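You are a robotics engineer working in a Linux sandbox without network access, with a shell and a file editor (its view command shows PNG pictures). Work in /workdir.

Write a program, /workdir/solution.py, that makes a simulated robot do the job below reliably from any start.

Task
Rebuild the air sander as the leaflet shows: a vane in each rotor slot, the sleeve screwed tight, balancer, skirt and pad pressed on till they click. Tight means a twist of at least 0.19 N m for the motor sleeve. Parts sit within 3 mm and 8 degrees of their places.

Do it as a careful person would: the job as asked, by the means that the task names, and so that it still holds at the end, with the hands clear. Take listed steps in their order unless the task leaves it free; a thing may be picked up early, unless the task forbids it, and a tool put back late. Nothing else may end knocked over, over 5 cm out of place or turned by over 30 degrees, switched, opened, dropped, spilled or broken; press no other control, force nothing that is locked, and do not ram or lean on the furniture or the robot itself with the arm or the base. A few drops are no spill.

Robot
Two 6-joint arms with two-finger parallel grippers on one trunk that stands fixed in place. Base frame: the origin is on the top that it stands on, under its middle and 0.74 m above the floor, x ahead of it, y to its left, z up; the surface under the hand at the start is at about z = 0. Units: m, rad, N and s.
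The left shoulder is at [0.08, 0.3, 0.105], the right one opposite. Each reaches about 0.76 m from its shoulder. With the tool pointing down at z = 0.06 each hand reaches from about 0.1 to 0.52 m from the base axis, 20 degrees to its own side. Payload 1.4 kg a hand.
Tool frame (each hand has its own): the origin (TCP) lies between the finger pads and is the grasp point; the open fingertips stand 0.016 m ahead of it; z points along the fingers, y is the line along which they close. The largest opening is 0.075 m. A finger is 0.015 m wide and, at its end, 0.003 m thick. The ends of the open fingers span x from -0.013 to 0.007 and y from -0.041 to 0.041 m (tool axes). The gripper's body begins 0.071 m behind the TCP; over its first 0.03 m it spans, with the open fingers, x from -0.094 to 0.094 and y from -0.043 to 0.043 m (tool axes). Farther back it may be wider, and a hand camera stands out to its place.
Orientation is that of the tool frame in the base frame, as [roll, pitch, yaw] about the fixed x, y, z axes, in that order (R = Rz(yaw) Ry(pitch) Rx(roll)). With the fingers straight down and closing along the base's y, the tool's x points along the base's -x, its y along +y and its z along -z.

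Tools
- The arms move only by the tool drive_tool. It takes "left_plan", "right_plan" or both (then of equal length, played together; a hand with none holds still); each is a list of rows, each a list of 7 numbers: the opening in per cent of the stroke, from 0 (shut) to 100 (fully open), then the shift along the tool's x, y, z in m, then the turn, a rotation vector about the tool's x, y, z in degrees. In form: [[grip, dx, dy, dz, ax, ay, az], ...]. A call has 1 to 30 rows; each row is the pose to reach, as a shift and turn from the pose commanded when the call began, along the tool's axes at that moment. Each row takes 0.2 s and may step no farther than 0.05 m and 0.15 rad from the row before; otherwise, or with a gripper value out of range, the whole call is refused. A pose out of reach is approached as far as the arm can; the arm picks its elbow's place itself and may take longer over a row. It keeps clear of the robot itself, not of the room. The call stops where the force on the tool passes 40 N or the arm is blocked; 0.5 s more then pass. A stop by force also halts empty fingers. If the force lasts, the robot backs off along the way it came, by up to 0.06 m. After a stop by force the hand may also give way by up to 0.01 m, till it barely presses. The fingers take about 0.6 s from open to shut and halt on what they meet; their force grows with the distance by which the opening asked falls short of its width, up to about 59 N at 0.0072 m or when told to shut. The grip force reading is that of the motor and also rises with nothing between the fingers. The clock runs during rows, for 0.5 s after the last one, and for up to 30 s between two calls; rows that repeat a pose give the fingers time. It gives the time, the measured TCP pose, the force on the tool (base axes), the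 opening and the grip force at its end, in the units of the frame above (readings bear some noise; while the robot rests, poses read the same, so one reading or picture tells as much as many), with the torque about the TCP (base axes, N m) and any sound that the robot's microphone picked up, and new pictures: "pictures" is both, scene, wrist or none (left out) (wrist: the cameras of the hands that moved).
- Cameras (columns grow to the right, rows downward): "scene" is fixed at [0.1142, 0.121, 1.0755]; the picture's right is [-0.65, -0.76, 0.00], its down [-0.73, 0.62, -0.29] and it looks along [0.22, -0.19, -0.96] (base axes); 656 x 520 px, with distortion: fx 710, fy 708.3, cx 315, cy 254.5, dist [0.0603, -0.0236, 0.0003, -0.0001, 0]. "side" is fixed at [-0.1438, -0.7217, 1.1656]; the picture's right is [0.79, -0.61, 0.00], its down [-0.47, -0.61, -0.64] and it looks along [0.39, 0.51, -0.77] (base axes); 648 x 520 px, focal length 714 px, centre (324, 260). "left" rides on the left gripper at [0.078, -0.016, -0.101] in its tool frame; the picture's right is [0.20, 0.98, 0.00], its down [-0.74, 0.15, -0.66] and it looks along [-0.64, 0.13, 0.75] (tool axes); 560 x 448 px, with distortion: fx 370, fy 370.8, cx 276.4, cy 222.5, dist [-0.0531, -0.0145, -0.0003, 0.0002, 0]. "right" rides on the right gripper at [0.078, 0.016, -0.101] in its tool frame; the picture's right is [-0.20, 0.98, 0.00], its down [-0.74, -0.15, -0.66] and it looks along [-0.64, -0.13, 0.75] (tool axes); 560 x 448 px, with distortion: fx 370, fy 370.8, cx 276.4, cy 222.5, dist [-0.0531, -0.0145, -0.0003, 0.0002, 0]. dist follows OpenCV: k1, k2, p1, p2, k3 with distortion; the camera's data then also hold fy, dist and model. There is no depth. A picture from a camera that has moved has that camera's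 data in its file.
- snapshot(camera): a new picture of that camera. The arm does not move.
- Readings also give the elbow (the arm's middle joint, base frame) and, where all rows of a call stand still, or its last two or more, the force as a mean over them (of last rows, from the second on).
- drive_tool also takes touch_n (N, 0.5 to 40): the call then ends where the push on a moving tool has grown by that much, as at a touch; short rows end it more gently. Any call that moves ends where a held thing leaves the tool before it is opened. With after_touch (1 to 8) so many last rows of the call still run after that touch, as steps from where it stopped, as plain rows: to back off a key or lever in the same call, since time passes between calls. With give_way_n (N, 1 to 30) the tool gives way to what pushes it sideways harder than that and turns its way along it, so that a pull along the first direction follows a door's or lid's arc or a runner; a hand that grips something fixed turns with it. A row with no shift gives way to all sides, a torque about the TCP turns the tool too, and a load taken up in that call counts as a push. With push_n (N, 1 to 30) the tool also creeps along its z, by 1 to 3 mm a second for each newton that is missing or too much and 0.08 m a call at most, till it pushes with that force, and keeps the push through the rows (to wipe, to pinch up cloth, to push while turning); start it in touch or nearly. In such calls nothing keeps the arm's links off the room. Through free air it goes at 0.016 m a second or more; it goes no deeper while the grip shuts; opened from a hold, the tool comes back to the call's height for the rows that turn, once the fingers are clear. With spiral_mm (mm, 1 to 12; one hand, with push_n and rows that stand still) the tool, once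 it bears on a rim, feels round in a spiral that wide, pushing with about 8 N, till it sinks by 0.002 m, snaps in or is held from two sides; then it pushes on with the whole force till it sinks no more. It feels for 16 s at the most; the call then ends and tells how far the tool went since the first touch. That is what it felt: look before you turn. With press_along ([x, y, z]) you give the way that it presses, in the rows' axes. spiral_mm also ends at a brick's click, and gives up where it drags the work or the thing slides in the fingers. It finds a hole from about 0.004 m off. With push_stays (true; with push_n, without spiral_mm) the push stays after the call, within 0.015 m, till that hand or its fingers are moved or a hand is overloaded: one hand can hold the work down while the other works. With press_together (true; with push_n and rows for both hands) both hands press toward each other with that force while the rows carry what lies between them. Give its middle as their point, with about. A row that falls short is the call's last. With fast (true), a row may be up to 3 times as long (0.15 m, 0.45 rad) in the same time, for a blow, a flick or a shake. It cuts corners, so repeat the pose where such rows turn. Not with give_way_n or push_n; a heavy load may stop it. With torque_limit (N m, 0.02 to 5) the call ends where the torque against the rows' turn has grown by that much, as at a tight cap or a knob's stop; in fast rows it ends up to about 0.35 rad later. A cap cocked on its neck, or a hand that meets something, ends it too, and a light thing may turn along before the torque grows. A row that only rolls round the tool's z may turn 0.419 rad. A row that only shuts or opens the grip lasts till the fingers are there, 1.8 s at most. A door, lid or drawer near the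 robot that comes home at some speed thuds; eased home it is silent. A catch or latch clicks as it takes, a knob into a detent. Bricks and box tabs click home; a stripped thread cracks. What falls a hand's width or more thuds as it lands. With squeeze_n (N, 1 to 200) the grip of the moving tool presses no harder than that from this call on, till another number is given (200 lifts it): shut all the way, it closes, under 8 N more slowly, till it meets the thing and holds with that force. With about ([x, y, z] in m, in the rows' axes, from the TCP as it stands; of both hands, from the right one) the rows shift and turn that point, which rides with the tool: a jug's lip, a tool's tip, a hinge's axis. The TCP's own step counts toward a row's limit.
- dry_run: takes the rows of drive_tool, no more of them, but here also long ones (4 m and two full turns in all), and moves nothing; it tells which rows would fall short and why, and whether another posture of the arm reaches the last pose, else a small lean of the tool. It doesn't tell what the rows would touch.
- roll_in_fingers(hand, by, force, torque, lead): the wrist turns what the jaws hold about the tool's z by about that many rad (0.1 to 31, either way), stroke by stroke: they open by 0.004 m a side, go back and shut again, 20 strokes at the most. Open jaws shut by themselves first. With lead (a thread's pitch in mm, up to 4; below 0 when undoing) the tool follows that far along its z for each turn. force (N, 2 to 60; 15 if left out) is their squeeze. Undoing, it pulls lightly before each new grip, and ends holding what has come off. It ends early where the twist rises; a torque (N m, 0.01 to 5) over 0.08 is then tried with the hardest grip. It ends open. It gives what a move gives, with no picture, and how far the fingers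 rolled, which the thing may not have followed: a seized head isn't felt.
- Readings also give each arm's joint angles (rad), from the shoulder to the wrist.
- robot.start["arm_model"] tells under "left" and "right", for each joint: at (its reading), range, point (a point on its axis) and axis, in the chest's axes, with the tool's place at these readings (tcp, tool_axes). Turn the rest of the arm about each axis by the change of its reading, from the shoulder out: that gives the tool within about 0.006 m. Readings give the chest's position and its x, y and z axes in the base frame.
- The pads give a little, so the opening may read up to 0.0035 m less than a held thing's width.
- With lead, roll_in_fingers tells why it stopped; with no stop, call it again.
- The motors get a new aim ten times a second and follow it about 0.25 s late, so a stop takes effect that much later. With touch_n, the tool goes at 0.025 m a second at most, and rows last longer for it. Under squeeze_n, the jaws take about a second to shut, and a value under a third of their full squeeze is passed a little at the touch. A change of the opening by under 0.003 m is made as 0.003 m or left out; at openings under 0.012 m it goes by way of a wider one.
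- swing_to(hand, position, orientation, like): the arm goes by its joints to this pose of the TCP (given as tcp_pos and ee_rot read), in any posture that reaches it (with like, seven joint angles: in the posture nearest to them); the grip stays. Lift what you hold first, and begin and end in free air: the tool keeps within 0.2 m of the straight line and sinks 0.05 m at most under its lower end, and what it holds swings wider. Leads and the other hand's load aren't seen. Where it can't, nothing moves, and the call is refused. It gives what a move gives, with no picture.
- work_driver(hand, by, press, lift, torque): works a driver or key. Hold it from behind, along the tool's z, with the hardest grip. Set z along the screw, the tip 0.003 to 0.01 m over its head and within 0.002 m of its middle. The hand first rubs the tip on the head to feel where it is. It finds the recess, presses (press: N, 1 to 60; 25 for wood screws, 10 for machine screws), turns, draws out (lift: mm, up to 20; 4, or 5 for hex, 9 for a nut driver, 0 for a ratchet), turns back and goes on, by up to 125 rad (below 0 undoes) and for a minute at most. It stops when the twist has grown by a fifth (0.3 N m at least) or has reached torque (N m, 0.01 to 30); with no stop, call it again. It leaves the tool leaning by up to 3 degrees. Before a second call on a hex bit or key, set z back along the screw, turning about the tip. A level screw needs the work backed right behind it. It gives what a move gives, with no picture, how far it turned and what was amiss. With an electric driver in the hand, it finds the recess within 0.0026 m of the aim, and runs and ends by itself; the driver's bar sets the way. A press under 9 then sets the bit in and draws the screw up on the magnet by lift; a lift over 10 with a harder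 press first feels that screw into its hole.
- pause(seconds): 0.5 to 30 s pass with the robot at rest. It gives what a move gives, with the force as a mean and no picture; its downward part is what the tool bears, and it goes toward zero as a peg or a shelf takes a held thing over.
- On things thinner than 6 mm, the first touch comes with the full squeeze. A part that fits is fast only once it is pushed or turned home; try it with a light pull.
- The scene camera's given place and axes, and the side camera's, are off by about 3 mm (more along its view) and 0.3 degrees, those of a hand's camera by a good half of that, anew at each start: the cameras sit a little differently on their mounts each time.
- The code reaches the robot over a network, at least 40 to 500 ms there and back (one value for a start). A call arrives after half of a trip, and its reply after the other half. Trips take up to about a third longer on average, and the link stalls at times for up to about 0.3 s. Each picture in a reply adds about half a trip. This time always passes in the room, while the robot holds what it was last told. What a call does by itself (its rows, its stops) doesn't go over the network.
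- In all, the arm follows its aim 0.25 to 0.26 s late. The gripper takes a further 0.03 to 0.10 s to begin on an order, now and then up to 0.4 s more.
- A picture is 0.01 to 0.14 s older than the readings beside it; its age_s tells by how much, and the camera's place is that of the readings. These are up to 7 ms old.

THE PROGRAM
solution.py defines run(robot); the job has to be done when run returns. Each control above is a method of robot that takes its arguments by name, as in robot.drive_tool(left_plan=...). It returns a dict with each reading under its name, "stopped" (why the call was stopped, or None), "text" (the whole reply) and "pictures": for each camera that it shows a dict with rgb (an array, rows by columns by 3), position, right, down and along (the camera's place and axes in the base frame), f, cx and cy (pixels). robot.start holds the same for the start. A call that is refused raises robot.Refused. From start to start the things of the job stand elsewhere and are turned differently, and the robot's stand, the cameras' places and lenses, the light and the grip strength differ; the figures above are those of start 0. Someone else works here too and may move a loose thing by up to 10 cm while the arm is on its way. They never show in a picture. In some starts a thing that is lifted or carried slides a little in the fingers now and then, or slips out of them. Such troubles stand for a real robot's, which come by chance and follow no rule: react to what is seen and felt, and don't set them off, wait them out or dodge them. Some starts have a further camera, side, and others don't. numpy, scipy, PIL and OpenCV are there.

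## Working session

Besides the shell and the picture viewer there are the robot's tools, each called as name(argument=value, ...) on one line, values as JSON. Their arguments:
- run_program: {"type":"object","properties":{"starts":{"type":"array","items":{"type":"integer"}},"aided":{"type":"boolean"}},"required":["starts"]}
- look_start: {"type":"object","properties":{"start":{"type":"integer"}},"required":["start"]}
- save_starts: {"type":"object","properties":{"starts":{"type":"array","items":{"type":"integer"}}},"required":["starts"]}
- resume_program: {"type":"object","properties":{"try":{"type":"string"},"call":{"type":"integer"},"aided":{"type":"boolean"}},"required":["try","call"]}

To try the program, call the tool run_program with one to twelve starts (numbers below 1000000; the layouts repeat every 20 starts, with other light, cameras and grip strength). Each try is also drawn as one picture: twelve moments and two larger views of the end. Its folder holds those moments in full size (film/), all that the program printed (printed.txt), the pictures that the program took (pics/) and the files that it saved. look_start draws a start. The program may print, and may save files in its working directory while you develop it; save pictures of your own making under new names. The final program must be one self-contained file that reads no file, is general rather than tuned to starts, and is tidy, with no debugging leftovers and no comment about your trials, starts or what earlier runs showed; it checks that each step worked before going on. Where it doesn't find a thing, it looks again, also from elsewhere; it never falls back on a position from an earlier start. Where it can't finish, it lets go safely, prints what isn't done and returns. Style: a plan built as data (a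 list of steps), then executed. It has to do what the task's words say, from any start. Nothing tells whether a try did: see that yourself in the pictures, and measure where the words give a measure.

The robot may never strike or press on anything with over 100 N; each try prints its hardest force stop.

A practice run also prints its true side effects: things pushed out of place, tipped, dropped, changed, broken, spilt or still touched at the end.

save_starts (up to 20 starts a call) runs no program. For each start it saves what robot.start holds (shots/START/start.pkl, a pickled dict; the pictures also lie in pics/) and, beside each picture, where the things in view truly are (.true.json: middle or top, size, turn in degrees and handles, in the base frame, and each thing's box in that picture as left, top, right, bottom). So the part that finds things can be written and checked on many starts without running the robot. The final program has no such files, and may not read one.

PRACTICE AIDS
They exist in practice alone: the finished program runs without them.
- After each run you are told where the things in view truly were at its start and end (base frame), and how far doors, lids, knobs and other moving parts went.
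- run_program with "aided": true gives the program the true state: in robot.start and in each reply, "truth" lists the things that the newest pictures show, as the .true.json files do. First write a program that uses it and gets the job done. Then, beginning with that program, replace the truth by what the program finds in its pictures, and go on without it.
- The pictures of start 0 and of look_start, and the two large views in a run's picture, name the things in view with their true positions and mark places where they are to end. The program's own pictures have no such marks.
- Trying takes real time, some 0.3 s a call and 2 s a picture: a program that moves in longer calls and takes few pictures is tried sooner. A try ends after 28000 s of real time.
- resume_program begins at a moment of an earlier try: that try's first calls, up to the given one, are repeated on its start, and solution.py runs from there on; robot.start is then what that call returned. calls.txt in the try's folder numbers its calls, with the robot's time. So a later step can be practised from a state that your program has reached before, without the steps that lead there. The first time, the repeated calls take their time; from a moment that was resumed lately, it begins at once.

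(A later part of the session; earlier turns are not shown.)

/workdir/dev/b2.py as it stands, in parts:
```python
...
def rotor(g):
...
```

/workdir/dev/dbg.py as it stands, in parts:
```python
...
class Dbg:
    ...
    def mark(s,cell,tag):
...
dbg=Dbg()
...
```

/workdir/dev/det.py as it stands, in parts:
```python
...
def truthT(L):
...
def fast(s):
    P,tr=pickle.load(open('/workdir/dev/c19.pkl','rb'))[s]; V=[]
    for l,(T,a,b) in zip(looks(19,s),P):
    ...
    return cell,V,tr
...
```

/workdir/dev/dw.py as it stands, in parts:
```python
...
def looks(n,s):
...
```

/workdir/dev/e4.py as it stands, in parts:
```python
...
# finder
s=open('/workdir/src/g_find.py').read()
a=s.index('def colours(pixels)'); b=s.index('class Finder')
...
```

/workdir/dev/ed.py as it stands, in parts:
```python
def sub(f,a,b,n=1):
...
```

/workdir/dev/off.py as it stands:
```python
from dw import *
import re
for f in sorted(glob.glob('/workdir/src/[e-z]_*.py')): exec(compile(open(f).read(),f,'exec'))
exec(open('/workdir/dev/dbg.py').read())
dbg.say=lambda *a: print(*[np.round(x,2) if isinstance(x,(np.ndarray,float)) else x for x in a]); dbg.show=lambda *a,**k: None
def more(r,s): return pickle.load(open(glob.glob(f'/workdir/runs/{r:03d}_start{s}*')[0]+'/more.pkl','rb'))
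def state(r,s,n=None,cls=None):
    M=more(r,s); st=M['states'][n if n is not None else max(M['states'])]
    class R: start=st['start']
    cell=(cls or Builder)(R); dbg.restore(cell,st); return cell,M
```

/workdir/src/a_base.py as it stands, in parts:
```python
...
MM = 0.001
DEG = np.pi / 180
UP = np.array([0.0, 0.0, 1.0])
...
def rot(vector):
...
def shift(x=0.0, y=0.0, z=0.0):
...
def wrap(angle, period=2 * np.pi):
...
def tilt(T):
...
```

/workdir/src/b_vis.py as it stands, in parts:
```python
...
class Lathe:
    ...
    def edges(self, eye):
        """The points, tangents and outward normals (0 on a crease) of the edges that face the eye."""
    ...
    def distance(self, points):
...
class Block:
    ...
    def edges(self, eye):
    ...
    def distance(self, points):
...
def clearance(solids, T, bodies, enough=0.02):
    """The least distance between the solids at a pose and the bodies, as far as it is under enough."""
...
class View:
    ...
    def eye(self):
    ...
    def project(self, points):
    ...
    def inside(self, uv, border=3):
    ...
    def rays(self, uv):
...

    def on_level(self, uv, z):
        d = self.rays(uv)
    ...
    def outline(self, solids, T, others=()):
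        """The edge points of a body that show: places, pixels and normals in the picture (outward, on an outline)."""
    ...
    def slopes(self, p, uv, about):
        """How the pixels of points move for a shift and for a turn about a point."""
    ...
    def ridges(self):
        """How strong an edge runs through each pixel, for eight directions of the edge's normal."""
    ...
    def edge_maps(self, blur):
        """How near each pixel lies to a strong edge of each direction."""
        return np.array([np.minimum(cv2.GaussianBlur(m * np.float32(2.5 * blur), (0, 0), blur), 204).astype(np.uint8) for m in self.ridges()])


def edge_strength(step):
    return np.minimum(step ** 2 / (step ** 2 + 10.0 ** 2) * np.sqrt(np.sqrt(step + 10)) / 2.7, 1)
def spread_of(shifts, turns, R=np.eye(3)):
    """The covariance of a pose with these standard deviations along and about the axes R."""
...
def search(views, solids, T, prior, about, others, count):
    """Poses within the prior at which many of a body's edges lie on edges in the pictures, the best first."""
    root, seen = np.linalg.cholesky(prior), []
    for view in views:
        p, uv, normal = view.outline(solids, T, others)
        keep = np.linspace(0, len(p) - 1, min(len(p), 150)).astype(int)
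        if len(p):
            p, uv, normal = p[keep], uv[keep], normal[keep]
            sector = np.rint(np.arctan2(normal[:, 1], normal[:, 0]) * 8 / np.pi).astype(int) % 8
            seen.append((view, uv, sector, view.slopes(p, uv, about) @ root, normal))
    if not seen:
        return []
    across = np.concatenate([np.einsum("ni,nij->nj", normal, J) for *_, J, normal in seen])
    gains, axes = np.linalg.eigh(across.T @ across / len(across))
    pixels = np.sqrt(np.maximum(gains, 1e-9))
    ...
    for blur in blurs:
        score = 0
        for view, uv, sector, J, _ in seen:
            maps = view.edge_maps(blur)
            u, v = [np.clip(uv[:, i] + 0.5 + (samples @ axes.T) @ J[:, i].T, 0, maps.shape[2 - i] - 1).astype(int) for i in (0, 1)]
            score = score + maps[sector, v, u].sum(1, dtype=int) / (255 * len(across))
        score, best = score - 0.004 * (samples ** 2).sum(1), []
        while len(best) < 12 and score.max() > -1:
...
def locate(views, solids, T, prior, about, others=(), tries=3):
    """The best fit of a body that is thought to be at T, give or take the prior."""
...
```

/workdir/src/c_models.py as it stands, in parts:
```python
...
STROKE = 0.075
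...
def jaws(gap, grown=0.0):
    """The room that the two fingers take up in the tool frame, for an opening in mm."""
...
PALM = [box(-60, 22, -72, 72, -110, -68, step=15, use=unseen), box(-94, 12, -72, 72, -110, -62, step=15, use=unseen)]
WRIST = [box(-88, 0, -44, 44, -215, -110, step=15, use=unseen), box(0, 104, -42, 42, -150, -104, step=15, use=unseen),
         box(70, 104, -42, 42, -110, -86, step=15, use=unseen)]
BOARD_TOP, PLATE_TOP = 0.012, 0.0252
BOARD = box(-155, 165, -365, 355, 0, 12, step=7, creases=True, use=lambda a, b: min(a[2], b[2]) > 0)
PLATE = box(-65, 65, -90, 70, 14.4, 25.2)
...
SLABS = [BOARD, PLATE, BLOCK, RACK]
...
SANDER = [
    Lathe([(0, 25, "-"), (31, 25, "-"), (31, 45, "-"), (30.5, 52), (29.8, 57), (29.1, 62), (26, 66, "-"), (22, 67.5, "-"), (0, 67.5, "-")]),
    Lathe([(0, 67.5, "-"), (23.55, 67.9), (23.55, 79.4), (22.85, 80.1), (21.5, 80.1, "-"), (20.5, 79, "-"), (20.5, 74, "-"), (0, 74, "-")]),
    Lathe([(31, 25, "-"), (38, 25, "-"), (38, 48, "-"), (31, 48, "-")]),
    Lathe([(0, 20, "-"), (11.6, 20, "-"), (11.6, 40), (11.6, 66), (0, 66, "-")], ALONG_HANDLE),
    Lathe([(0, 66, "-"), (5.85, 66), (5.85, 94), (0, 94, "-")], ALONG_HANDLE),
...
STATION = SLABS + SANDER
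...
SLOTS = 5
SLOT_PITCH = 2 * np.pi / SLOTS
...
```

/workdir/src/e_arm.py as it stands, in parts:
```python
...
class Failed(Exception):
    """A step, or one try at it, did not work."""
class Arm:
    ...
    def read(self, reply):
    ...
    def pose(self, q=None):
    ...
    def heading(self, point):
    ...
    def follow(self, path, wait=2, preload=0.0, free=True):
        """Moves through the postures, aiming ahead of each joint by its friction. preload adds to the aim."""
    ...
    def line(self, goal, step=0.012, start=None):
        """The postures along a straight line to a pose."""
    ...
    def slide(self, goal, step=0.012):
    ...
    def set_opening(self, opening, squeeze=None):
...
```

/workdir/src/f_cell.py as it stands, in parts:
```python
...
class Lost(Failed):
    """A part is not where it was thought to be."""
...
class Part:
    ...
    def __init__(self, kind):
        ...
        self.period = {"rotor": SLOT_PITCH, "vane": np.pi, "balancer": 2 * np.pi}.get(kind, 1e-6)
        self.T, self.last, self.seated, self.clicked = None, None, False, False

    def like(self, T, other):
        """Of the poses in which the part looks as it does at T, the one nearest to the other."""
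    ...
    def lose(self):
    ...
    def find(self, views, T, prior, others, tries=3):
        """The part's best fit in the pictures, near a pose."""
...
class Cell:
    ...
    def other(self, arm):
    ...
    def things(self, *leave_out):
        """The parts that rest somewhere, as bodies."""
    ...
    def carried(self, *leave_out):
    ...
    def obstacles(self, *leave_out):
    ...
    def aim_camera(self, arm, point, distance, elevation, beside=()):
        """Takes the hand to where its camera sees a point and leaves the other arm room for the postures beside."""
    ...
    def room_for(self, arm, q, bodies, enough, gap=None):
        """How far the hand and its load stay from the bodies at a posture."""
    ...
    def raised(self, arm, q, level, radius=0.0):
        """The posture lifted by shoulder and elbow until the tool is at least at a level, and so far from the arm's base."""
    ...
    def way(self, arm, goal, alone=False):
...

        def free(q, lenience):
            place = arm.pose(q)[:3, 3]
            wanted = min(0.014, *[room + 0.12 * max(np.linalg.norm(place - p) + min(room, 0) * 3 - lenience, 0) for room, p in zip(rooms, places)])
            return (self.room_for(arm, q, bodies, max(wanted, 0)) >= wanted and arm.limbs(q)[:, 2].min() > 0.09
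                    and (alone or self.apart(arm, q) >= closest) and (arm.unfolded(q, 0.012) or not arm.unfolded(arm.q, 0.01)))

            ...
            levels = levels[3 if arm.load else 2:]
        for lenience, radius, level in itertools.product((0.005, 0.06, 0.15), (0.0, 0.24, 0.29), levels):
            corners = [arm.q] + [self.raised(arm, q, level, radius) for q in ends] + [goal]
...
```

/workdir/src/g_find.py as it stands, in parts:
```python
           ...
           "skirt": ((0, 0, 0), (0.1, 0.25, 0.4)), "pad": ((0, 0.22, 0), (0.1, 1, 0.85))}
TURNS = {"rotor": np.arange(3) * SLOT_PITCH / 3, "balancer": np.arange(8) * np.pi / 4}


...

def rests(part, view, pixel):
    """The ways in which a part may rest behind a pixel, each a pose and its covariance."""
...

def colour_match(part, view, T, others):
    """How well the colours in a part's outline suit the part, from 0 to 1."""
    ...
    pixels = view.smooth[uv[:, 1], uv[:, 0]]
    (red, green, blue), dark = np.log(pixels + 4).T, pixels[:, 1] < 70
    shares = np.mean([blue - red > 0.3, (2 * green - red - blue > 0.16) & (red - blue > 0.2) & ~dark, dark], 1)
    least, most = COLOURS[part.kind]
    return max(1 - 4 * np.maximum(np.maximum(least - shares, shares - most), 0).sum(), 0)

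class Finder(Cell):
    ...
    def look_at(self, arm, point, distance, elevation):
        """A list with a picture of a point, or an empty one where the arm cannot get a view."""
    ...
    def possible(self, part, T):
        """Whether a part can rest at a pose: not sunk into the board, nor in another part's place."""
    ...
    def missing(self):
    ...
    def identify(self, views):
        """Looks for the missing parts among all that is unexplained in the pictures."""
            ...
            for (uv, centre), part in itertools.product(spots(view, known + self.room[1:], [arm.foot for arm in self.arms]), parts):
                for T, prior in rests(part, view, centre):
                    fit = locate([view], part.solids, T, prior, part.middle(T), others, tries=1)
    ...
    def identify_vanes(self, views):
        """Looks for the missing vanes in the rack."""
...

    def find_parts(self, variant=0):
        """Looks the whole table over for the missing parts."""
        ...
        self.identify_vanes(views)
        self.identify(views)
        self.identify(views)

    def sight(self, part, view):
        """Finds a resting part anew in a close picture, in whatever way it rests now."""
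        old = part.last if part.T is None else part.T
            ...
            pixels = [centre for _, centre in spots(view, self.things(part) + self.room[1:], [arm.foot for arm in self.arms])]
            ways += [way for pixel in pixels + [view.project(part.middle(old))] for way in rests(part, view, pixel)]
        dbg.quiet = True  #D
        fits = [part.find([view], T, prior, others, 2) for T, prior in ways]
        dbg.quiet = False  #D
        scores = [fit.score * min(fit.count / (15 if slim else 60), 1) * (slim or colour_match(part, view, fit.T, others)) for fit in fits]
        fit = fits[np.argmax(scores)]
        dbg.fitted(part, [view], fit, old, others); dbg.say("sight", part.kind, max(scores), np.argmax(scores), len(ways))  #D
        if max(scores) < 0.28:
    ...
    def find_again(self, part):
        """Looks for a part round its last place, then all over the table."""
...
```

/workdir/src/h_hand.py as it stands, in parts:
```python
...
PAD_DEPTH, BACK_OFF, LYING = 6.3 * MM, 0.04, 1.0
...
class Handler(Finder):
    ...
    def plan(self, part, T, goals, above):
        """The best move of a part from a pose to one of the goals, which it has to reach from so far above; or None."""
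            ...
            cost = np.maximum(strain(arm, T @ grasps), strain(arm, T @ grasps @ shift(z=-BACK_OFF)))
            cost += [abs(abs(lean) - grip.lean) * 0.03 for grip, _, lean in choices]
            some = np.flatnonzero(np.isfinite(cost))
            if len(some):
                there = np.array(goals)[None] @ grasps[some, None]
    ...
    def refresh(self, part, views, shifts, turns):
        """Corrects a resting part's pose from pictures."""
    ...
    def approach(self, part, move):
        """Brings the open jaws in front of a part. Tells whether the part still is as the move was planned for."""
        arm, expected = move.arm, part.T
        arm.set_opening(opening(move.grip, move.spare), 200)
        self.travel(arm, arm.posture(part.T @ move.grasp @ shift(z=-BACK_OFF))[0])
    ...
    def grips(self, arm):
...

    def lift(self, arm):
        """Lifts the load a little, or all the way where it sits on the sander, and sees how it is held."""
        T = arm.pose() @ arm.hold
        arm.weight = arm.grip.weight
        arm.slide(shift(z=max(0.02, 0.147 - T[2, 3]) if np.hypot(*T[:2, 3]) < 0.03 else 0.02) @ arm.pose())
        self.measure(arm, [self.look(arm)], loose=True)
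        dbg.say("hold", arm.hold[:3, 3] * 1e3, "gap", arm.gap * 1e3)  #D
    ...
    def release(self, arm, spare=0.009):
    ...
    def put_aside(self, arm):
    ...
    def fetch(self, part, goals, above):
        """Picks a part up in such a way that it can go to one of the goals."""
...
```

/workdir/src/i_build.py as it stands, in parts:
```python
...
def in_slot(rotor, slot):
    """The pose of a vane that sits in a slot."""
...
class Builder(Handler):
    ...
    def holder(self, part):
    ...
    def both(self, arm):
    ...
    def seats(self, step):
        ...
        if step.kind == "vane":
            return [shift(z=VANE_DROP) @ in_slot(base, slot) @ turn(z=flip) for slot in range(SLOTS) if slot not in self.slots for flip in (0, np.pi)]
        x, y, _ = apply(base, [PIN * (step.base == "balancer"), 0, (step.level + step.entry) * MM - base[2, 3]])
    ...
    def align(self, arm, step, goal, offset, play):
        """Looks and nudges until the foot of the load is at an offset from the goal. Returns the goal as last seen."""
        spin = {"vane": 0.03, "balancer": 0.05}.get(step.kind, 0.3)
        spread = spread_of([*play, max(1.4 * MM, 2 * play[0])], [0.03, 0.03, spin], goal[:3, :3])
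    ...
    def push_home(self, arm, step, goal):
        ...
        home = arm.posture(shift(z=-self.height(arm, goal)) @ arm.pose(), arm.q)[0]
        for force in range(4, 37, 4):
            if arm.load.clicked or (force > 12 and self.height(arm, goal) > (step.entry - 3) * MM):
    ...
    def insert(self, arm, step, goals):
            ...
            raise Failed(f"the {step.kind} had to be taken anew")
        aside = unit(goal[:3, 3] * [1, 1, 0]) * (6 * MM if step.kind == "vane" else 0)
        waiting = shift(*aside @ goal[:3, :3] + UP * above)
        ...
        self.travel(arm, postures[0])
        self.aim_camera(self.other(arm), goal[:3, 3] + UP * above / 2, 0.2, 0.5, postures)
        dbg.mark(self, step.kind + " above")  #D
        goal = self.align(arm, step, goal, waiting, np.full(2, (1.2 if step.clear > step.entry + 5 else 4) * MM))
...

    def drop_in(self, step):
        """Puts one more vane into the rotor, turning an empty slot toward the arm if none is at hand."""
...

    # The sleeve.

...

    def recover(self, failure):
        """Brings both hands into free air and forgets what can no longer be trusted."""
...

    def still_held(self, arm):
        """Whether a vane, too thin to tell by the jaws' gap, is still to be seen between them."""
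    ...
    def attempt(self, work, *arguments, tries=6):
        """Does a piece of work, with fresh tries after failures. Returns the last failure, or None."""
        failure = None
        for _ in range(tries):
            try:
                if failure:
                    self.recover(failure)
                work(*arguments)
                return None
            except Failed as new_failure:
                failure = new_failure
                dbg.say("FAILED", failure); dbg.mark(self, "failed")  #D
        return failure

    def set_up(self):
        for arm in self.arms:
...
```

```bash
cd /workdir/dev; cat ed.py; cp -r ../src /tmp/src_25; cat > /tmp/e.py <<'E'
import sys; sys.path.insert(0,'/workdir/dev')
from ed import sub
# way
sub('f','''        def free(q, lenience):
            place = arm.pose(q)[:3, 3]
            wanted = min(0.014, *[room + 0.12 * max(np.linalg.norm(place - p) + min(room, 0) * 3 - lenience, 0) for room, p in zip(rooms, places)])
''','''        def free(q, lenience):
            place, share = arm.pose(q)[:3, 3], 1 if lenience < 0.01 else 0.7
            wanted = min(0.014, *[min(room, room * share) + 0.12 * max(np.linalg.norm(place - p) + min(room, 0) * 3 - lenience, 0)
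                                  for room, p in zip(rooms, places)])
''')
sub('f','(0.005, 0.06, 0.15)','(0.005, 0.02, 0.06, 0.15)')
sub('i','(6 * MM if step.kind == "vane" else 0)','(8 * MM if step.kind == "vane" else 0)')
sub('i','range(4, 37, 4)','range(4, 29, 4)')
sub('i','{"vane": 0.03, "balancer": 0.05}','{"vane": 0.03, "balancer": 0.035}')
# votes
sub('b','''def edge_strength(step):''','''    def probes(self, solids, T, about, others):
        """Some of a body's edge points that show: pixels, normals and slopes."""
        p, uv, normal = self.outline(solids, T, others)
        keep = np.linspace(0, len(p) - 1, min(len(p), 150)).astype(int)
        return uv[keep], normal[keep], self.slopes(p[keep], uv[keep], about)

    def votes(self, probes, twists, blur):
        """For each of many small twists of a body, how many of its probes come to lie on edges."""
        (uv, normal, slopes), maps = probes, self.edge_maps(blur)
        sector = np.rint(np.arctan2(normal[:, 1], normal[:, 0]) * 8 / np.pi).astype(int) % 8
        u, v = [np.clip(uv[:, i] + 0.5 + twists @ slopes[:, i].T, 0, maps.shape[2 - i] - 1).astype(int) for i in (0, 1)]
        return maps[sector, v, u].sum(1, dtype=int) / 255


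def edge_strength(step):''')
sub('b','''.astype(np.uint8) for m in self.ridges()])


    def probes''','''.astype(np.uint8) for m in self.ridges()])

    def probes''')
sub('b','''    root, seen = np.linalg.cholesky(prior), []
    for view in views:
        p, uv, normal = view.outline(solids, T, others)
        keep = np.linspace(0, len(p) - 1, min(len(p), 150)).astype(int)
        if len(p):
            p, uv, normal = p[keep], uv[keep], normal[keep]
            sector = np.rint(np.arctan2(normal[:, 1], normal[:, 0]) * 8 / np.pi).astype(int) % 8
            seen.append((view, uv, sector, view.slopes(p, uv, about) @ root, normal))
    if not seen:
        return []
    across = np.concatenate([np.einsum("ni,nij->nj", normal, J) for *_, J, normal in seen])
''','''    seen = [(view, view.probes(solids, T, about, others)) for view in views]
    seen, root = [(view, probes) for view, probes in seen if len(probes[0])], np.linalg.cholesky(prior)
    if not seen:
        return []
    across = np.concatenate([np.einsum("ni,nij->nj", normal, slopes) for _, (_, normal, slopes) in seen]) @ root
''')
sub('b','''        score = 0
        for view, uv, sector, J, _ in seen:
            maps = view.edge_maps(blur)
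            u, v = [np.clip(uv[:, i] + 0.5 + (samples @ axes.T) @ J[:, i].T, 0, maps.shape[2 - i] - 1).astype(int) for i in (0, 1)]
            score = score + maps[sector, v, u].sum(1, dtype=int) / (255 * len(across))
''','''        score = sum(view.votes(probes, samples @ (root @ axes).T, blur) for view, probes in seen) / len(across)
''')
# rests
s=open('/workdir/src/g_find.py').read()
a=s.index('def rests('); b=s.index('def colour_match')
s=s[:a]+'''def rests(part, line):
    """The ways in which a part may rest with its middle on a line, a point and a direction: poses and their covariances."""
    cloud, (start, direction) = part.cloud - [0, 0, part.height / 2], line

    def at(R, level, tilts):
        middle = start + direction * (level - (cloud @ R[2]).min() - start[2]) / direction[2]
        return pose(R, middle) @ shift(z=-part.height / 2), spread_of([8 * MM, 8 * MM, 1.5 * MM], [tilts, tilts, 0.25])

    here = part.middle(at(np.eye(3), BOARD_TOP / 2, 0)[0])
    beyond = BOARD.planes[:, :2] @ here[:2] + np.where(BOARD.planes[:, 2] == 0, BOARD.planes[:, 3], -9)
    outward, out = BOARD.planes[beyond.argmax(), :3], beyond.max()
    levels = [BOARD_TOP] * int(out < 0.015) + [0.0] * int(out > -0.005)
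    levels += [slab.cloud[:, 2].max() for slab in SLABS[1:] if slab.distance(here[None] * [1, 1, 0] + UP * 0.016)[0] < 6 * MM]
    turns = [rot([0, 0, angle]) for angle in TURNS.get(part.kind, [0])]
    ways = [at(R, level, 0.01) for level in levels for R in turns]
    if -0.012 < out < part.radius + 0.012:
        ways += [at(rot(np.cross(UP, outward) * angle) @ R, 0.0, 0.1) for angle in (0.28, 0.52) for R in turns]
    return ways + [at(rot([0, 0, angle]) @ rot([np.pi / 2, 0, 0]), level, 0.15) for level in levels for angle in FALLS.get(part.kind, [])]


'''+s[b:]
s=s.replace('''TURNS = {"rotor": np.arange(3) * SLOT_PITCH / 3, "balancer": np.arange(8) * np.pi / 4}
''','''
# The turns about the vertical in which a part is looked for: standing, and where it can fall over, lying.
TURNS = {"rotor": np.arange(3) * SLOT_PITCH / 3, "balancer": np.arange(8) * np.pi / 4, "vane": np.arange(6) * np.pi / 6}
FALLS = {"rotor": np.arange(12) * np.pi / 6, "vane": np.arange(6) * np.pi / 6}
''')
s=s.replace('rests(part, view, centre)','rests(part, view.sight_line(centre))').replace('rests(part, view, pixel)]','rests(part, view.sight_line(pixel))]')
s=s.replace('''    def find_parts(self''','''    def sweep(self, part, views):
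        """Tries a missing part all over the table, in all pictures at once."""
        views = [view.red for view in views] if part.kind == "vane" else views
        others = [(STATION, np.eye(4))] + self.things() + self.carried()
        steps = np.array([(x, y, 0, 0, 0, 0) for x in np.arange(-5.5, 6) for y in np.arange(-5.5, 6)]) * 3 * MM
        ways = [way for x in np.arange(-0.19, 0.2, 0.036) for y in np.arange(-0.54, 0.55, 0.036) for way in rests(part, (np.array([x, y, 0]), UP))]
        middles = np.array([part.middle(T) for T, _ in ways])
        votes, counts = np.zeros((len(ways), len(steps))), np.full((len(ways), 1), 50)
        for view in views:
            for i in np.flatnonzero(view.inside(view.project(middles), 15) & (np.linalg.norm(middles - view.eye, axis=1) < 0.5)):
                probes = view.probes(part.solids, ways[i][0], middles[i], others)
                votes[i] += view.votes(probes, steps, 1.5)
                counts[i] += len(probes[0])
        guesses = ((shift(*steps[votes[i].argmax(), :3]) @ ways[i][0], ways[i][1]) for i in np.argsort(-(votes / counts).max(1)))
        best = 0.3
        for T, prior in itertools.islice((guess for guess in guesses if self.possible(part, guess[0])), 16):
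            near = [view for view in views if view.inside(view.project(part.middle(T))) and np.linalg.norm(part.middle(T) - view.eye) < 0.55]
            fit = locate(near, part.solids, T, prior * 0.4, part.middle(T), others, 2)
            colours = 1 if part.kind == "vane" else max([colour_match(part, view, fit.T, others) for view in near], default=0)
            score = fit.quality * fit.count / (fit.count + (15 if part.kind == "vane" else 60)) * colours
            dbg.conf.append((score, fit.score, part, fit.T))  #D
            if score > best and self.possible(part, fit.T):
                best, part.T = score, fit.T
        dbg.say("swept", part.kind, best, part.T is not None and part.T[:3, 3] * 1e3)  #D

    def find_parts(self''')
s=s.replace('''        self.identify(views)
        self.identify(views)
''','''        self.identify(views)
        self.identify(views)
        for part in self.missing():
            self.sweep(part, views)
''')
open('/workdir/src/g_find.py','w').write(s)
sub('b','''    def on_level(self''','''    def sight_line(self, pixel):
        return self.eye, self.rays([pixel])[0]

    def on_level(self''')
E
python3 /tmp/e.py; cat > d10.py <<'E'
from det import *
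say=dbg.say; dbg.say=lambda *a:None
for a in sys.argv[1:]:
    s,kinds=a.split(':'); s=int(s)
    if s==48:
        cell,M=state(25,48,35); V=[]
        for l in looks(25,48)[:16]:
            v=view(l); v.screens+=[(jaws(75,2.)+PALM+WRIST,l['other'][0])]; V.append(v)
        tr=truthT(looks(25,48)[:16])
    else:
        cell,V,tr=fast(s)
        for p in cell.parts: p.T=None
        cell.identify_vanes(V); cell.identify(V)
    for p in cell.parts:
        if p.kind[:3] not in kinds.split(',') and kinds!='all' or (p.kind=='vane' and p is not cell.part('vane')): continue
        old=p.T; p.T=None; dbg.conf=[]; t0=time.time(); cell.sweep(p,V)
        e=lambda T: min(np.linalg.norm(p.middle(T)-t[0]) for t in tr[p.kind])*1e3
        C=[(c[0],e(c[3])) for c in dbg.conf]
        print(s,p.kind,'good %.2f (#%s) bad %.2f'%(max([c[0] for c in C if c[1]<8],default=0),next((i for i,c in enumerate(C) if c[1]<8),None),max([c[0] for c in C if c[1]>15],default=0)),'e',p.T is not None and round(e(p.T),1),'tilt',p.T is not None and round(tilt(p.T)/DEG),'%.0fs'%(time.time()-t0),flush=True)
        p.T=old
E
export OMP_NUM_THREADS=1 OPENBLAS_NUM_THREADS=1; (timeout 560 python3 d10.py 48:all > o1.txt 2>&1 &) ; timeout 560 python3 d10.py 20:all > o2.txt 2>&1; cat o1.txt o2.txt
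```

```text
def sub(f,a,b,n=1):
    f='/workdir/src/'+[x for x in __import__('os').listdir('/workdir/src') if x.startswith(f+'_')][0]
    s=open(f).read(); assert s.count(a)>=1,(f,a); assert n==0 or s.count(a)==n,(f,a,s.count(a)); open(f,'w').write(s.replace(a,b))
48 rear plate good 0.56 (#0) bad 0.00 e 0.2 tilt 0 9s
48 rotor good 0.49 (#0) bad 0.31 e 0.5 tilt 0 105s
48 cylinder good 0.48 (#1) bad 0.48 e 0.6 tilt 0 13s
48 vane good 0.52 (#0) bad 0.37 e 0.5 tilt 0 44s
48 front plate good 0.73 (#0) bad 0.00 e 0.6 tilt 0 10s
48 sleeve good 0.67 (#0) bad 0.48 e 0.7 tilt 0 13s
48 balancer good 0.00 (#None) bad 0.38 e 278.3 tilt 37 47s
48 skirt good 0.64 (#0) bad 0.49 e 1.3 tilt 0 12s
48 pad good 0.60 (#0) bad 0.06 e 0.7 tilt 0 10s
20 rear plate good 0.52 (#0) bad 0.00 e 1.5 tilt 0 7s
20 rotor good 0.65 (#0) bad 0.32 e 0.8 tilt 0 77s
20 cylinder good 0.58 (#0) bad 0.55 e 3.0 tilt 0 8s
20 vane good 0.62 (#0) bad 0.25 e 0.8 tilt 0 31s
20 front plate good 0.72 (#0) bad 0.00 e 0.9 tilt 0 6s
20 sleeve good 0.70 (#0) bad 0.35 e 0.6 tilt 0 9s
20 balancer good 0.49 (#0) bad 0.49 e 427.6 tilt 40 33s
20 skirt good 0.73 (#0) bad 0.68 e 2.3 tilt 20 8s
20 pad good 0.67 (#0) bad 0.06 e 1.4 tilt 0 6s
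```

```bash
cd /workdir/dev; export OMP_NUM_THREADS=1 OPENBLAS_NUM_THREADS=1; cat >> d10.py <<'E'
        for c in dbg.conf[:16]: print('    %.2f e%.0f'%(c[0],e(c[3])),p.middle(c[3])*1e3,round(tilt(c[3])/DEG),end=';')
        print()
E
(timeout 560 python3 d10.py 48:bal,cyl,sle,ski > o1.txt 2>&1 &) ; timeout 560 python3 d10.py 20:bal,cyl,ski > o2.txt 2>&1; sleep 35; cat o1.txt o2.txt | sed 's/  */ /g; s/\.[0-9]* / /g; s/\.[0-9]*\]/]/g' | cut -c1-600; sed 's/  */ /g' o2.txt | cut -c1-420
```

```text
48 cylinder good 0 (#1) bad 0 e 0 tilt 0 13s
 0 e528 [ 148 -155 14] 32; 0 e1 [ 8 353 22] 0; 0 e499 [ 149 -125 13] 32; 0 e0 [ 8 353 22] 0; 0 e9 [ 11 358 17] 3; 0 e533 [ 147 -160 14 ] 32; 0 e356 [188 46 10] 0; 0 e735 [ 43 -380 18] 29; 0 e354 [184 46 20] 0; 0 e426 [ 39 -71 20 ] 0; 0 e736 [ 46 -381 18] 30; 0 e352 [18 1 36] 0; 0 e403 [ 2 -50 35] 0; 0 e442 [184 -51 22] 0; 0 e18 [ 19 366 19 ] 38; 0 e386 [ 40 -31 21] 0;
48 sleeve good 0 (#0) bad 0 e 0 tilt 0 13s
 0 e1 [ 31 -175 39] 0; 0 e177 [-3 -1 35] 0; 0 e178 [-0 -0 51] 0; 0 e157 [ 182 -136 38] 29; 0 e181 [ 0 3 38] 0; 0 e184 [187 -77 34] 31; 0 e150 [ 181 -166 38] 33; 0 e334 [183 121 36] 33; 0 e251 [182 25 36] 33; 0 e214 [191 -34 37] 22; 0 e245 [180 18 37] 33; 0 e288 [183 69 36] 33; 0 e362 [179 155 38] 33; 0 e1 [ 31 -175 38] 1; 0 e177 [-0 -0 51] 0; 0 e434 [-199 192 36] 29;
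48 balancer good 0 (#None) bad 0 e 278 tilt 37 52s
 0 e335 [161 -70 16] 31; 0 e331 [160 -75 17 ] 31; 0 e289 [ 161 -130 16] 30; 0 e292 [ 162 -127 16] 29; 0 e404 [161 11 17 ] 30; 0 e318 [161 -91 17] 30; 0 e397 [160 3 16] 31; 0 e358 [161 -42 15] 30; 0 e419 [162 27 16] 29; 0 e293 [ 161 -124 17] 29; 0 e278 [ 186 -174 12] 37; 0 e430 [161 40 15] 30; 0 e443 [161 55 16] 30; 0 e362 [162 -38 15] 29; 0 e283 [ 187 -167 12] 36; 0 e448 [161 60 16 ] 29;
48 skirt good 0 (#0) bad 0 e 1 tilt 0 12s
 0 e1 [ 67 -423 8] 0; 0 e301 [ 149 -133 16] 34; 0 e350 [147 -82 18] 34; 0 e308 [ 148 -125 16] 34; 0 e435 [148 3 16] 34; 0 e295 [ 161 -143 14] 21; 0 e453 [149 22 16] 34; 0 e496 [146 66 18] 34; 0 e389 [144 -42 20] 34; 0 e544 [146 114 18 ] 34; 0 e280 [ 164 -161 20] 39; 0 e547 [145 118 19] 34; 0 e4 [ 64 -420 11] 4; 0 e306 [ 161 -132 14] 21; 0 e351 [160 -84 13] 24; 0 e478 [161 45 15] 20;
20 cylinder good 0 (#0) bad 0 e 3 tilt 0 7s
 0 e3 [-27 342 20] 0; 0 e427 [155 -44 18] 39; 0 e487 [ 155 -109 17] 38; 0 e3 [-27 342 20] 0; 0 e3 [-27 342 20] 0; 0 e285 [158 126 17] 39; 0 e527 [ 171 -146 18] 40; 0 e317 [157 84 18 ] 38; 0 e263 [159 157 18] 39; 0 e529 [ 170 -149 18] 40; 0 e487 [ 165 -105 17] 22; 0 e260 [159 161 18 ] 39; 0 e247 [171 197 18] 39; 0 e384 [155 4 18 ] 39; 0 e3 [-27 342 20] 0; 0 e349 [194 72 21] 0;
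20 balancer good 0 (#0) bad 0 e 427 tilt 40 34s
 0 e3 [ 6 -227 20] 0; 0 e3 [ 6 -226 21] 0; 0 e206 [ 175 -108 15] 38; 0 e210 [ 175 -103 16] 29; 0 e208 [ 174 -103 16] 37; 0 e419 [179 152 12] 39; 0 e249 [175 -45 14] 41; 0 e210 [ 174 -100 15] 40; 0 e249 [174 -43 15 ] 40; 0 e428 [176 163 15] 40; 0 e383 [180 113 12] 39; 0 e387 [176 119 15] 40; 0 e3 [ 6 -226 21] 0; 0 e207 [ 174 -106 16] 37; 0 e386 [179 116 12] 39; 0 e382 [176 113 15] 40;
20 skirt good 0 (#0) bad 0 e 2 tilt 20 9s
 0 e2 [ 16 -374 17] 20; 0 e359 [155 -42 21] 39; 0 e295 [ 168 -120 22] 38; 0 e0 [ 15 -373 19] 21; 0 e517 [169 120 21] 37; 0 e544 [170 148 20] 38; 0 e271 [ 169 -149 21] 39; 0 e481 [157 87 21] 38; 0 e562 [169 167 21] 39; 0 e592 [168 199 22] 40; 0 e339 [155 -64 20] 38; 0 e296 [ 162 -115 16] 18; 0 e356 [161 -48 16] 20; 0 e2 [ 16 -374 17] 20; 0 e265 [ 168 -156 21 ] 38; 0 e383 [156 -16 21] 39;
20 cylinder good 0.58 (#0) bad 0.55 e 3.0 tilt 0 7s
 0.58 e3 [-27.98 342.46 20.65] 0; 0.55 e427 [155.57 -44.53 18.54] 39; 0.43 e487 [ 155.81 -109.3 17.87] 38; 0.58 e3 [-27.97 342.48 20.63] 0; 0.58 e3 [-27.96 342.48 20.62] 0; 0.51 e285 [158.95 126.76 17.78] 39; 0.43 e527 [ 171.28 -146.94 18.27] 40; 0.47 e317 [157.57 84.79 18.5 ] 38; 0.49 e263 [159.17 157.78 18.03] 39; 0.45 e529 [ 170.49 -149.26 18.84] 40; 0.38 e487 [ 165.22 -105.6 17.27] 22; 0.48 e260 [159.25 161.34 18
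20 balancer good 0.49 (#0) bad 0.49 e 427.6 tilt 40 34s
 0.49 e3 [ 6.49 -227.23 20.97] 0; 0.36 e3 [ 6.72 -226.31 21.13] 0; 0.28 e206 [ 175.23 -108.91 15.58] 38; 0.30 e210 [ 175.93 -103.12 16.51] 29; 0.30 e208 [ 174.16 -103.39 16.57] 37; 0.46 e419 [179.79 152.62 12.66] 39; 0.39 e249 [175.88 -45.56 14.24] 41; 0.37 e210 [ 174.95 -100.96 15.82] 40; 0.40 e249 [174.02 -43.83 15.9 ] 40; 0.49 e428 [176.73 163.87 15.17] 40; 0.44 e383 [180.05 113.38 12.31] 39; 0.46 e387 [176.26 119
20 skirt good 0.73 (#0) bad 0.68 e 2.3 tilt 20 9s
 0.73 e2 [ 16.73 -374.58 17.59] 20; 0.57 e359 [155.71 -42.26 21.21] 39; 0.68 e295 [ 168.76 -120.69 22.35] 38; 0.72 e0 [ 15.84 -373.28 19.09] 21; 0.52 e517 [169.49 120.7 21.36] 37; 0.54 e544 [170.01 148.79 20.86] 38; 0.47 e271 [ 169.67 -149.38 21.94] 39; 0.48 e481 [157.56 87.04 21.19] 38; 0.55 e562 [169. 167.92 21.56] 39; 0.42 e592 [168.26 199.48 22.58] 40; 0.45 e339 [155.87 -64.02 20.96] 38; 0.28 e296 [ 162.1 -115.75
```

```bash
cd /workdir/dev; export OMP_NUM_THREADS=1 OPENBLAS_NUM_THREADS=1; cat > /tmp/e.py <<'E'
import sys; sys.path.insert(0,'/workdir/dev')
from ed import sub
sub('g','def rests(part, line):','def rests(part, line, leaning=True):')
sub('g','if -0.012 < out < part.radius + 0.012:','if leaning and -0.012 < out < part.radius + 0.012:')
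sub('g','rests(part, (np.array([x, y, 0]), UP))]','rests(part, (np.array([x, y, 0]), UP), False)]')
sub('g','''not sunk into the board, nor in another part's place."""''','''not sunk into the board, nor in another thing's place."""''')
sub('g','''        return not sunk.any() and all(np.linalg.norm(part.middle(T) - p.middle()) > 0.7 * (part.radius + p.radius)
                                      for p in self.parts if p.T is not None and p is not part)
''','''        return (not sunk.any() and clearance(part.solids, T, [([PLATE] + SANDER, np.eye(4))] + self.room[1:], 0) > -6 * MM
                and all(np.linalg.norm(part.middle(T) - p.middle()) > 0.7 * (part.radius + p.radius) for p in self.parts if p.T is not None and p is not part))
''')
E
python3 /tmp/e.py; sed -i '$d' d10.py; sed -i '$d' d10.py
(timeout 570 python3 d10.py 48:bal,cyl,sle,ski 21:all 23:all  > o1.txt 2>&1 &) ; timeout 570 python3 d10.py 20:bal,cyl,ski 22:all 24:all > o2.txt 2>&1; sleep 20; cat o1.txt o2.txt
```

```text
Still running in the background as job /tmp/bash_jobs.1000/95b00f7caca1 (pid 24033).
```

```bash
cd /workdir/dev; cat o1.txt o2.txt
```

```text
48 cylinder good 0.48 (#0) bad 0.22 e 0.6 tilt 0 10s
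48 sleeve good 0.67 (#0) bad 0.26 e 0.7 tilt 0 12s
48 balancer good 0.46 (#0) bad 0.20 e 4.1 tilt 0 45s
48 skirt good 0.64 (#0) bad 0.21 e 1.3 tilt 0 14s
21 rear plate good 0.62 (#0) bad 0.03 e 0.8 tilt 0 9s
21 rotor good 0.57 (#0) bad 0.33 e 0.3 tilt 0 85s
21 cylinder good 0.64 (#0) bad 0.25 e 0.6 tilt 0 7s
21 vane good 0.66 (#0) bad 0.28 e 0.5 tilt 0 31s
21 front plate good 0.70 (#0) bad 0.00 e 0.5 tilt 0 9s
21 sleeve good 0.65 (#0) bad 0.22 e 0.7 tilt 0 10s
21 balancer good 0.40 (#0) bad 0.20 e 2.6 tilt 0 33s
21 skirt good 0.62 (#0) bad 0.17 e 2.6 tilt 0 8s
21 pad good 0.53 (#0) bad 0.16 e 0.5 tilt 0 8s
23 rear plate good 0.49 (#0) bad 0.00 e 1.2 tilt 0 7s
23 rotor good 0.64 (#0) bad 0.28 e 0.5 tilt 0 63s
23 cylinder good 0.69 (#0) bad 0.25 e 2.4 tilt 0 7s
23 vane good 0.59 (#0) bad 0.37 e 0.8 tilt 0 28s
23 front plate good 0.60 (#0) bad 0.00 e 1.2 tilt 0 5s
23 sleeve good 0.68 (#0) bad 0.34 e 0.6 tilt 0 9s
20 cylinder good 0.58 (#0) bad 0.19 e 3.0 tilt 0 6s
20 balancer good 0.49 (#0) bad 0.25 e 2.3 tilt 0 28s
20 skirt good 0.00 (#None) bad 0.22 e False tilt False 6s
22 rear plate good 0.57 (#0) bad 0.06 e 0.6 tilt 0 9s
22 rotor good 0.57 (#0) bad 0.28 e 0.3 tilt 0 78s
22 cylinder good 0.65 (#0) bad 0.20 e 0.4 tilt 0 9s
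22 vane good 0.70 (#0) bad 0.26 e 1.0 tilt 0 29s
22 front plate good 0.58 (#0) bad 0.00 e 0.9 tilt 0 6s
22 sleeve good 0.70 (#0) bad 0.25 e 0.5 tilt 0 10s
22 balancer good 0.42 (#0) bad 0.22 e 3.7 tilt 0 31s
22 skirt good 0.57 (#0) bad 0.19 e 1.8 tilt 0 10s
22 pad good 0.64 (#0) bad 0.16 e 0.8 tilt 0 9s
24 rear plate good 0.43 (#2) bad 0.09 e 0.8 tilt 0 6s
24 rotor good 0.51 (#0) bad 0.31 e 1.0 tilt 0 59s
24 cylinder good 0.59 (#0) bad 0.19 e 0.5 tilt 0 6s
24 vane good 0.63 (#0) bad 0.50 e 1.0 tilt 0 24s
24 front plate good 0.51 (#0) bad 0.00 e 0.7 tilt 0 5s
24 sleeve good 0.65 (#0) bad 0.26 e 0.9 tilt 0 11s
24 balancer good 0.45 (#0) bad 0.22 e 2.9 tilt 0 25s
```

```bash
cd /workdir/dev; export OMP_NUM_THREADS=1 OPENBLAS_NUM_THREADS=1; cat > /tmp/e.py <<'E'
import sys; sys.path.insert(0,'/workdir/dev')
from ed import sub
sub('g','''    (red, green, blue), dark = np.log(pixels + 4).T, pixels[:, 1] < 70
''','''    (red, green, blue), dark = np.log(pixels + 4).T, pixels[:, 1] < 70
    if part.kind == "vane":
        return min(np.mean((red - green > 0.55) & (green - blue < 0.45)) / 0.45, 1)
''')
sub('g','''        views = [view.red for view in views] if part.kind == "vane" else views
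        others =''','''        slim, others =''')
sub('g','''        slim, others = [(STATION, np.eye(4))] + self.things() + self.carried()
        steps''','''        slim, others = part.kind == "vane", [(STATION, np.eye(4))] + self.things() + self.carried()
        steps''')
sub('g','votes[i] += view.votes(probes, steps, 1.5)','votes[i] += (view.red if slim else view).votes(probes, steps, 1.5)')
sub('g','best = 0.3\n','best = 0.37\n')
sub('g','''            fit = locate(near, part.solids, T, prior * 0.4, part.middle(T), others, 2)
            colours = 1 if part.kind == "vane" else max([colour_match(part, view, fit.T, others) for view in near], default=0)
            score = fit.quality * fit.count / (fit.count + (15 if part.kind == "vane" else 60)) * colours
''','''            dbg.quiet = True  #D
            fit = part.find(near, T, prior * 0.4, others, 2)
            dbg.quiet = False  #D
            colours = max([colour_match(part, view, fit.T, others) for view in near], default=0)
            score = fit.quality * fit.count / (fit.count + (15 if slim else 60)) * colours
''')
# shunned grasps
sub('f','''        self.T, self.last, self.seated, self.clicked = None, None, False, False
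''','''        self.T, self.last, self.seated, self.clicked = None, None, False, False
        self.tried, self.shunned = None, []
''')
sub('h','''            cost += [abs(abs(lean) - grip.lean) * 0.03 for grip, _, lean in choices]
''','''            cost += [abs(abs(lean) - grip.lean) * 0.03 for grip, _, lean in choices]
            cost += sum(np.abs(T @ grasps - tool).max((1, 2)) < 0.2 for tool in part.shunned) * 0.8
''')
sub('h','''        arm, expected = move.arm, part.T
''','''        arm, expected, part.tried = move.arm, part.T, part.T @ move.grasp
''')
s=open('/workdir/src/i_build.py').read()
a=s.index('    def recover(self'); b=s.index('    def still_held')
s=s[:a]+'''    def recover(self, failure, afresh):
        """Brings both hands into free air and forgets what can no longer be trusted. Afresh, they put down what they hold."""
        for arm in self.arms:
            part = arm.load
            if part and part.seated:
                self.release(arm)
            elif part and not (self.grips(arm) and self.still_held(arm)):
                part.T, arm.load, arm.weight = arm.pose() @ arm.hold, None, 0.0
                part.lose()
            elif part and part.clicked:
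                self.release(arm)
            if not arm.load:
                arm.set_opening(max(arm.opening, min(arm.gap + 0.01, STROKE)), 200)
            if self.room_for(arm, arm.q, self.obstacles(), 0.015) < 0.015:
                self.back_away(arm)
        if isinstance(failure, Lost) and not failure.part.seated and not self.holder(failure.part):
            failure.part.lose()
        for part in self.parts if afresh else ():
            part.shunned += [] if part.tried is None else [part.tried]
            part.tried = None
            if self.holder(part):
                self.put_aside(self.holder(part))

    def back_away(self, arm):
        """Lifts the hand straight up, or as nearly so as the arm can."""
        try:
            path = arm.line(shift(z=max(0.04, self.way_out(arm))) @ arm.pose())
        except Failed:
            path = [self.raised(arm, arm.q, arm.pose()[2, 3] + 0.01 * k) for k in range(1, 5)]
        arm.follow(path, free=False)

'''+s[b:]
a=s.index('        failure = None\n        for _ in range(tries):'); b=s.index('    def set_up')
s=s[:a]+'''        failure = None
        for count in range(tries):
            try:
                if failure:
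                    self.recover(failure, afresh=count % 2 == 0)
                work(*arguments)
                return None
            except Exception as new_failure:
                failure = new_failure.with_traceback(None) if isinstance(new_failure, Failed) else new_failure
                dbg.say("FAILED" if isinstance(failure, Failed) else "CRASH " + __import__("traceback").format_exc(), failure); dbg.mark(self, "failed")  #D
        return failure

'''+s[b:]
s=s.replace('failure = new_failure.with_traceback(None) if isinstance(new_failure, Failed) else new_failure','failure = new_failure')
a=s.index('    def drop_in(self'); b=s.index('    # The sleeve.')
s=s[:a]+'''    def in_rotor(self, vane, slots, views):
        """Tells whether the pictures show the vane in one of these slots, and notes it as seated if it is all the way down."""
        others, fits = self.obstacles(vane), []
        for slot, z in itertools.product(slots, (0, 0.006, 0.012)):
            seat = in_slot(self.part("rotor").T, slot)
            prior = spread_of(np.array([1, 0.3, 2.5]) * MM, [0.02, 0.05, 0.02], seat[:3, :3])
            fits.append((vane.find(views, shift(z=z) @ seat, prior, others, 2), slot, seat))
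        fit, slot, seat = max(fits, key=lambda entry: entry[0].score)
        dbg.say("vane sits?", slot, [(round(f.score, 2), round((f.T[2, 3] - seat[2, 3]) * 1e3, 1)) for f, *_ in fits])  #D
        if fit.quality < 0.25:
            return False
        vane.T = fit.T
        if fit.T[2, 3] - seat[2, 3] < 2.5 * MM:
            vane.seated, self.slots[slot] = True, vane
        return True

    def empty_slots(self):
        return [slot for slot in range(SLOTS) if slot not in self.slots]

    def find_vane(self, vane):
        """Looks for a lost vane: in the rotor if it was last seen there, else on the table."""
        if vane.last is not None and np.hypot(*vane.last[:2, 3]) < 0.04:
            views = [view for arm in self.arms for view in self.look_at(arm, UP * 0.11, 0.2, 0.85)]
            self.refresh(self.part("rotor"), views, 0.4 * MM, [0.01, 0.01, 0.1])
            self.turn_vanes_along()
            if self.in_rotor(vane, self.empty_slots(), views):
                return
        self.find_again(vane)

    def fetch_vane(self, vane, step):
        """Picks a vane up, first turning an empty slot toward the arm if none is at hand."""
        above = (step.clear + 10) * MM
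        if tilt(vane.T) > LYING:
            self.stand_up(vane)
        arm = min(self.arms, key=lambda arm: np.linalg.norm(arm.foot - vane.middle()))
        for _ in range(3):
            turns = [wrap(np.pi + arm.heading(np.zeros(3)) - np.arctan2(seat[1, 3], seat[0, 3])) for seat in self.seats(step)]
            goals = [seat for seat, angle in zip(self.seats(step), turns) if abs(angle) < 1.25]
            angle = min(turns, key=abs)
            if abs(angle) < 0.3 or (goals and self.plan(vane, vane.T, goals, above)):
                break
            self.spin_rotor(np.clip(angle + np.sign(angle) * 0.6 * (len(self.slots) < SLOTS - 1), -2, 2))
        self.fetch(vane, goals or self.seats(step), above)

    def drop_in(self, step):
        """Puts one more vane into the rotor."""
        loose = [part for part in self.parts if part.kind == "vane" and not part.seated]
        vane = min(loose, key=lambda part: -2 if self.holder(part) else -1 if part.T is None else np.linalg.norm(part.T[:2, 3]))
        if vane.T is None:
            self.find_vane(vane)
        if vane.seated:
            return
        if not self.holder(vane):
            self.fetch_vane(vane, step)
        arm = self.holder(vane)
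        goal = self.insert(arm, step, self.seats(step))
        views = self.both(arm)
        self.watch_base(step, goal, views)
        slot = min(self.empty_slots(), key=lambda slot: np.linalg.norm((in_slot(self.part("rotor").T, slot) - goal)[:2, 3]))
        if not self.in_rotor(vane, [slot], views):
            raise Lost(vane, "in its slot")
        if not vane.seated:
            raise Failed("a vane stands proud of its slot")

'''+s[b:]
s=s.replace('for slot in range(SLOTS) if slot not in self.slots for flip','for slot in self.empty_slots() for flip')
s=s.replace('''        self.aim_camera(self.other(arm), goal[:3, 3] + UP * above / 2, 0.2, 0.5, postures)
''','''        self.aim_camera(self.other(arm), goal[:3, 3] + UP * above / 2, 0.2, 0.5, postures)
''')
open('/workdir/src/i_build.py','w').write(s)
sub('h','''    def lift(self, arm):
        """Lifts the load a little, or all the way where it sits on the sander, and sees how it is held."""
        T = arm.pose() @ arm.hold
        arm.weight = arm.grip.weight
        arm.slide(shift(z=max(0.02, 0.147 - T[2, 3]) if np.hypot(*T[:2, 3]) < 0.03 else 0.02) @ arm.pose())
''','''    def way_out(self, arm):
        """How far the load has to rise to come off the sander."""
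        T = arm.pose() @ arm.hold if arm.load else shift(z=1)
        return 0.147 - T[2, 3] if np.hypot(*T[:2, 3]) < 0.03 else 0.0

    def lift(self, arm):
        """Lifts the load a little, or all the way where it sits on the sander, and sees how it is held."""
        arm.weight = arm.grip.weight
        arm.slide(shift(z=max(0.02, self.way_out(arm))) @ arm.pose())
''')
E
python3 /tmp/e.py; cat p1.py | head -30; timeout 500 python3 d10.py 24:van 23:van 21:van
```

```text
from det import *
exec(open('why.py').read()); say=dbg.say; dbg.say=lambda *a:None
for s in map(int,sys.argv[1:]):
    cell,M=state(19,s); Ts,L=pickle.load(open(f'/tmp/found{s}.pkl','rb')); cell.room[1:]=[(LEAFLET,L)]; t0=time.time()
    for p,T in zip(cell.parts,Ts): p.T=T
    out=[]
    for b in cell.arms: b.q=cell.parking(b); b.follow=lambda path,b=b,**k: setattr(b,'q',path[-1])
    for st in PLAN:
        if st.action=='screw': cell.part('sleeve').T=shift(z=.0705); continue
        p=[p for p in cell.parts if p.kind==st.kind and not p.seated][0]; above=(st.clear+10)*MM; goals=cell.seats(st)
        if st.kind=='vane':
            a=cell.arms[0].heading(np.zeros(3))+np.pi; cell.slots={}; goals=[shift(z=.013)@in_slot(shift(z=.081)@turn(z=a+d),0)@turn(z=f) for d in (.9,) for f in (0,np.pi)]
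        m=cell.plan(p,p.T,goals,above); tag=''
        if not m:
            try:
                m0=cell.stopover(p,goals,above); tag=f'STOP({m0.arm.hand[0]}{np.arccos(-m0.grasp[2,2])/DEG:.0f})'; p.T=m0.goal; m=cell.plan(p,p.T,goals,above)
            except Failed as f: out.append(p.kind+' NONE'); p.T=goals[0]; p.seated=True; continue
        arm=m.arm; q=arm.posture(p.T@m.grasp@shift(z=-BACK_OFF))[0]
        arm.gap=opening(m.grip,m.spare)
        try: cell.travel(arm,q)
        except Failed: tag+='!w1'+why(cell,arm,q)
        arm.q=arm.posture(shift(z=.02)@p.T@m.grasp)[0]; arm.load=p; arm.hold=inv(m.grasp); arm.gap=m.grip.width*MM; arm.grip=m.grip
        g=cell.best_goal(arm,goals,above)
        if g is None: tag+='!goal'; g=m.goal
        o=cell.other(arm); beside=[arm.posture(shift(z=z)@g@inv(arm.hold))[0] for z in (above,0)]
        try: cell.travel(arm,beside[0])
        except Failed: tag+='!w3'+why(cell,arm,beside[0]); arm.q=beside[0]
        try: cell.aim_camera(o,g[:3,3]+UP*above/2,.2,.5,beside); tag+=' %.0f'%(np.linalg.norm(apply(o.pose(),o.mount[:3,3])-g[:3,3])*100)
        except Failed: tag+='!view'+str(arm.q)+str(o.q)+str(cell.apart(arm,arm.q))
        out.append(f'{p.kind[:4]} {arm.hand[0]}{np.arccos(-m.grasp[2,2])/DEG:.0f}{"n" if m.spare<.01 else ""}{tag}'); arm.load=None; arm.gap=STROKE
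24 vane good 0.57 (#0) bad 0.00 e 0.7 tilt 0 31s
23 vane good 0.51 (#0) bad 0.00 e 0.8 tilt 0 33s
21 vane good 0.66 (#0) bad 0.00 e 0.5 tilt 0 43s
```

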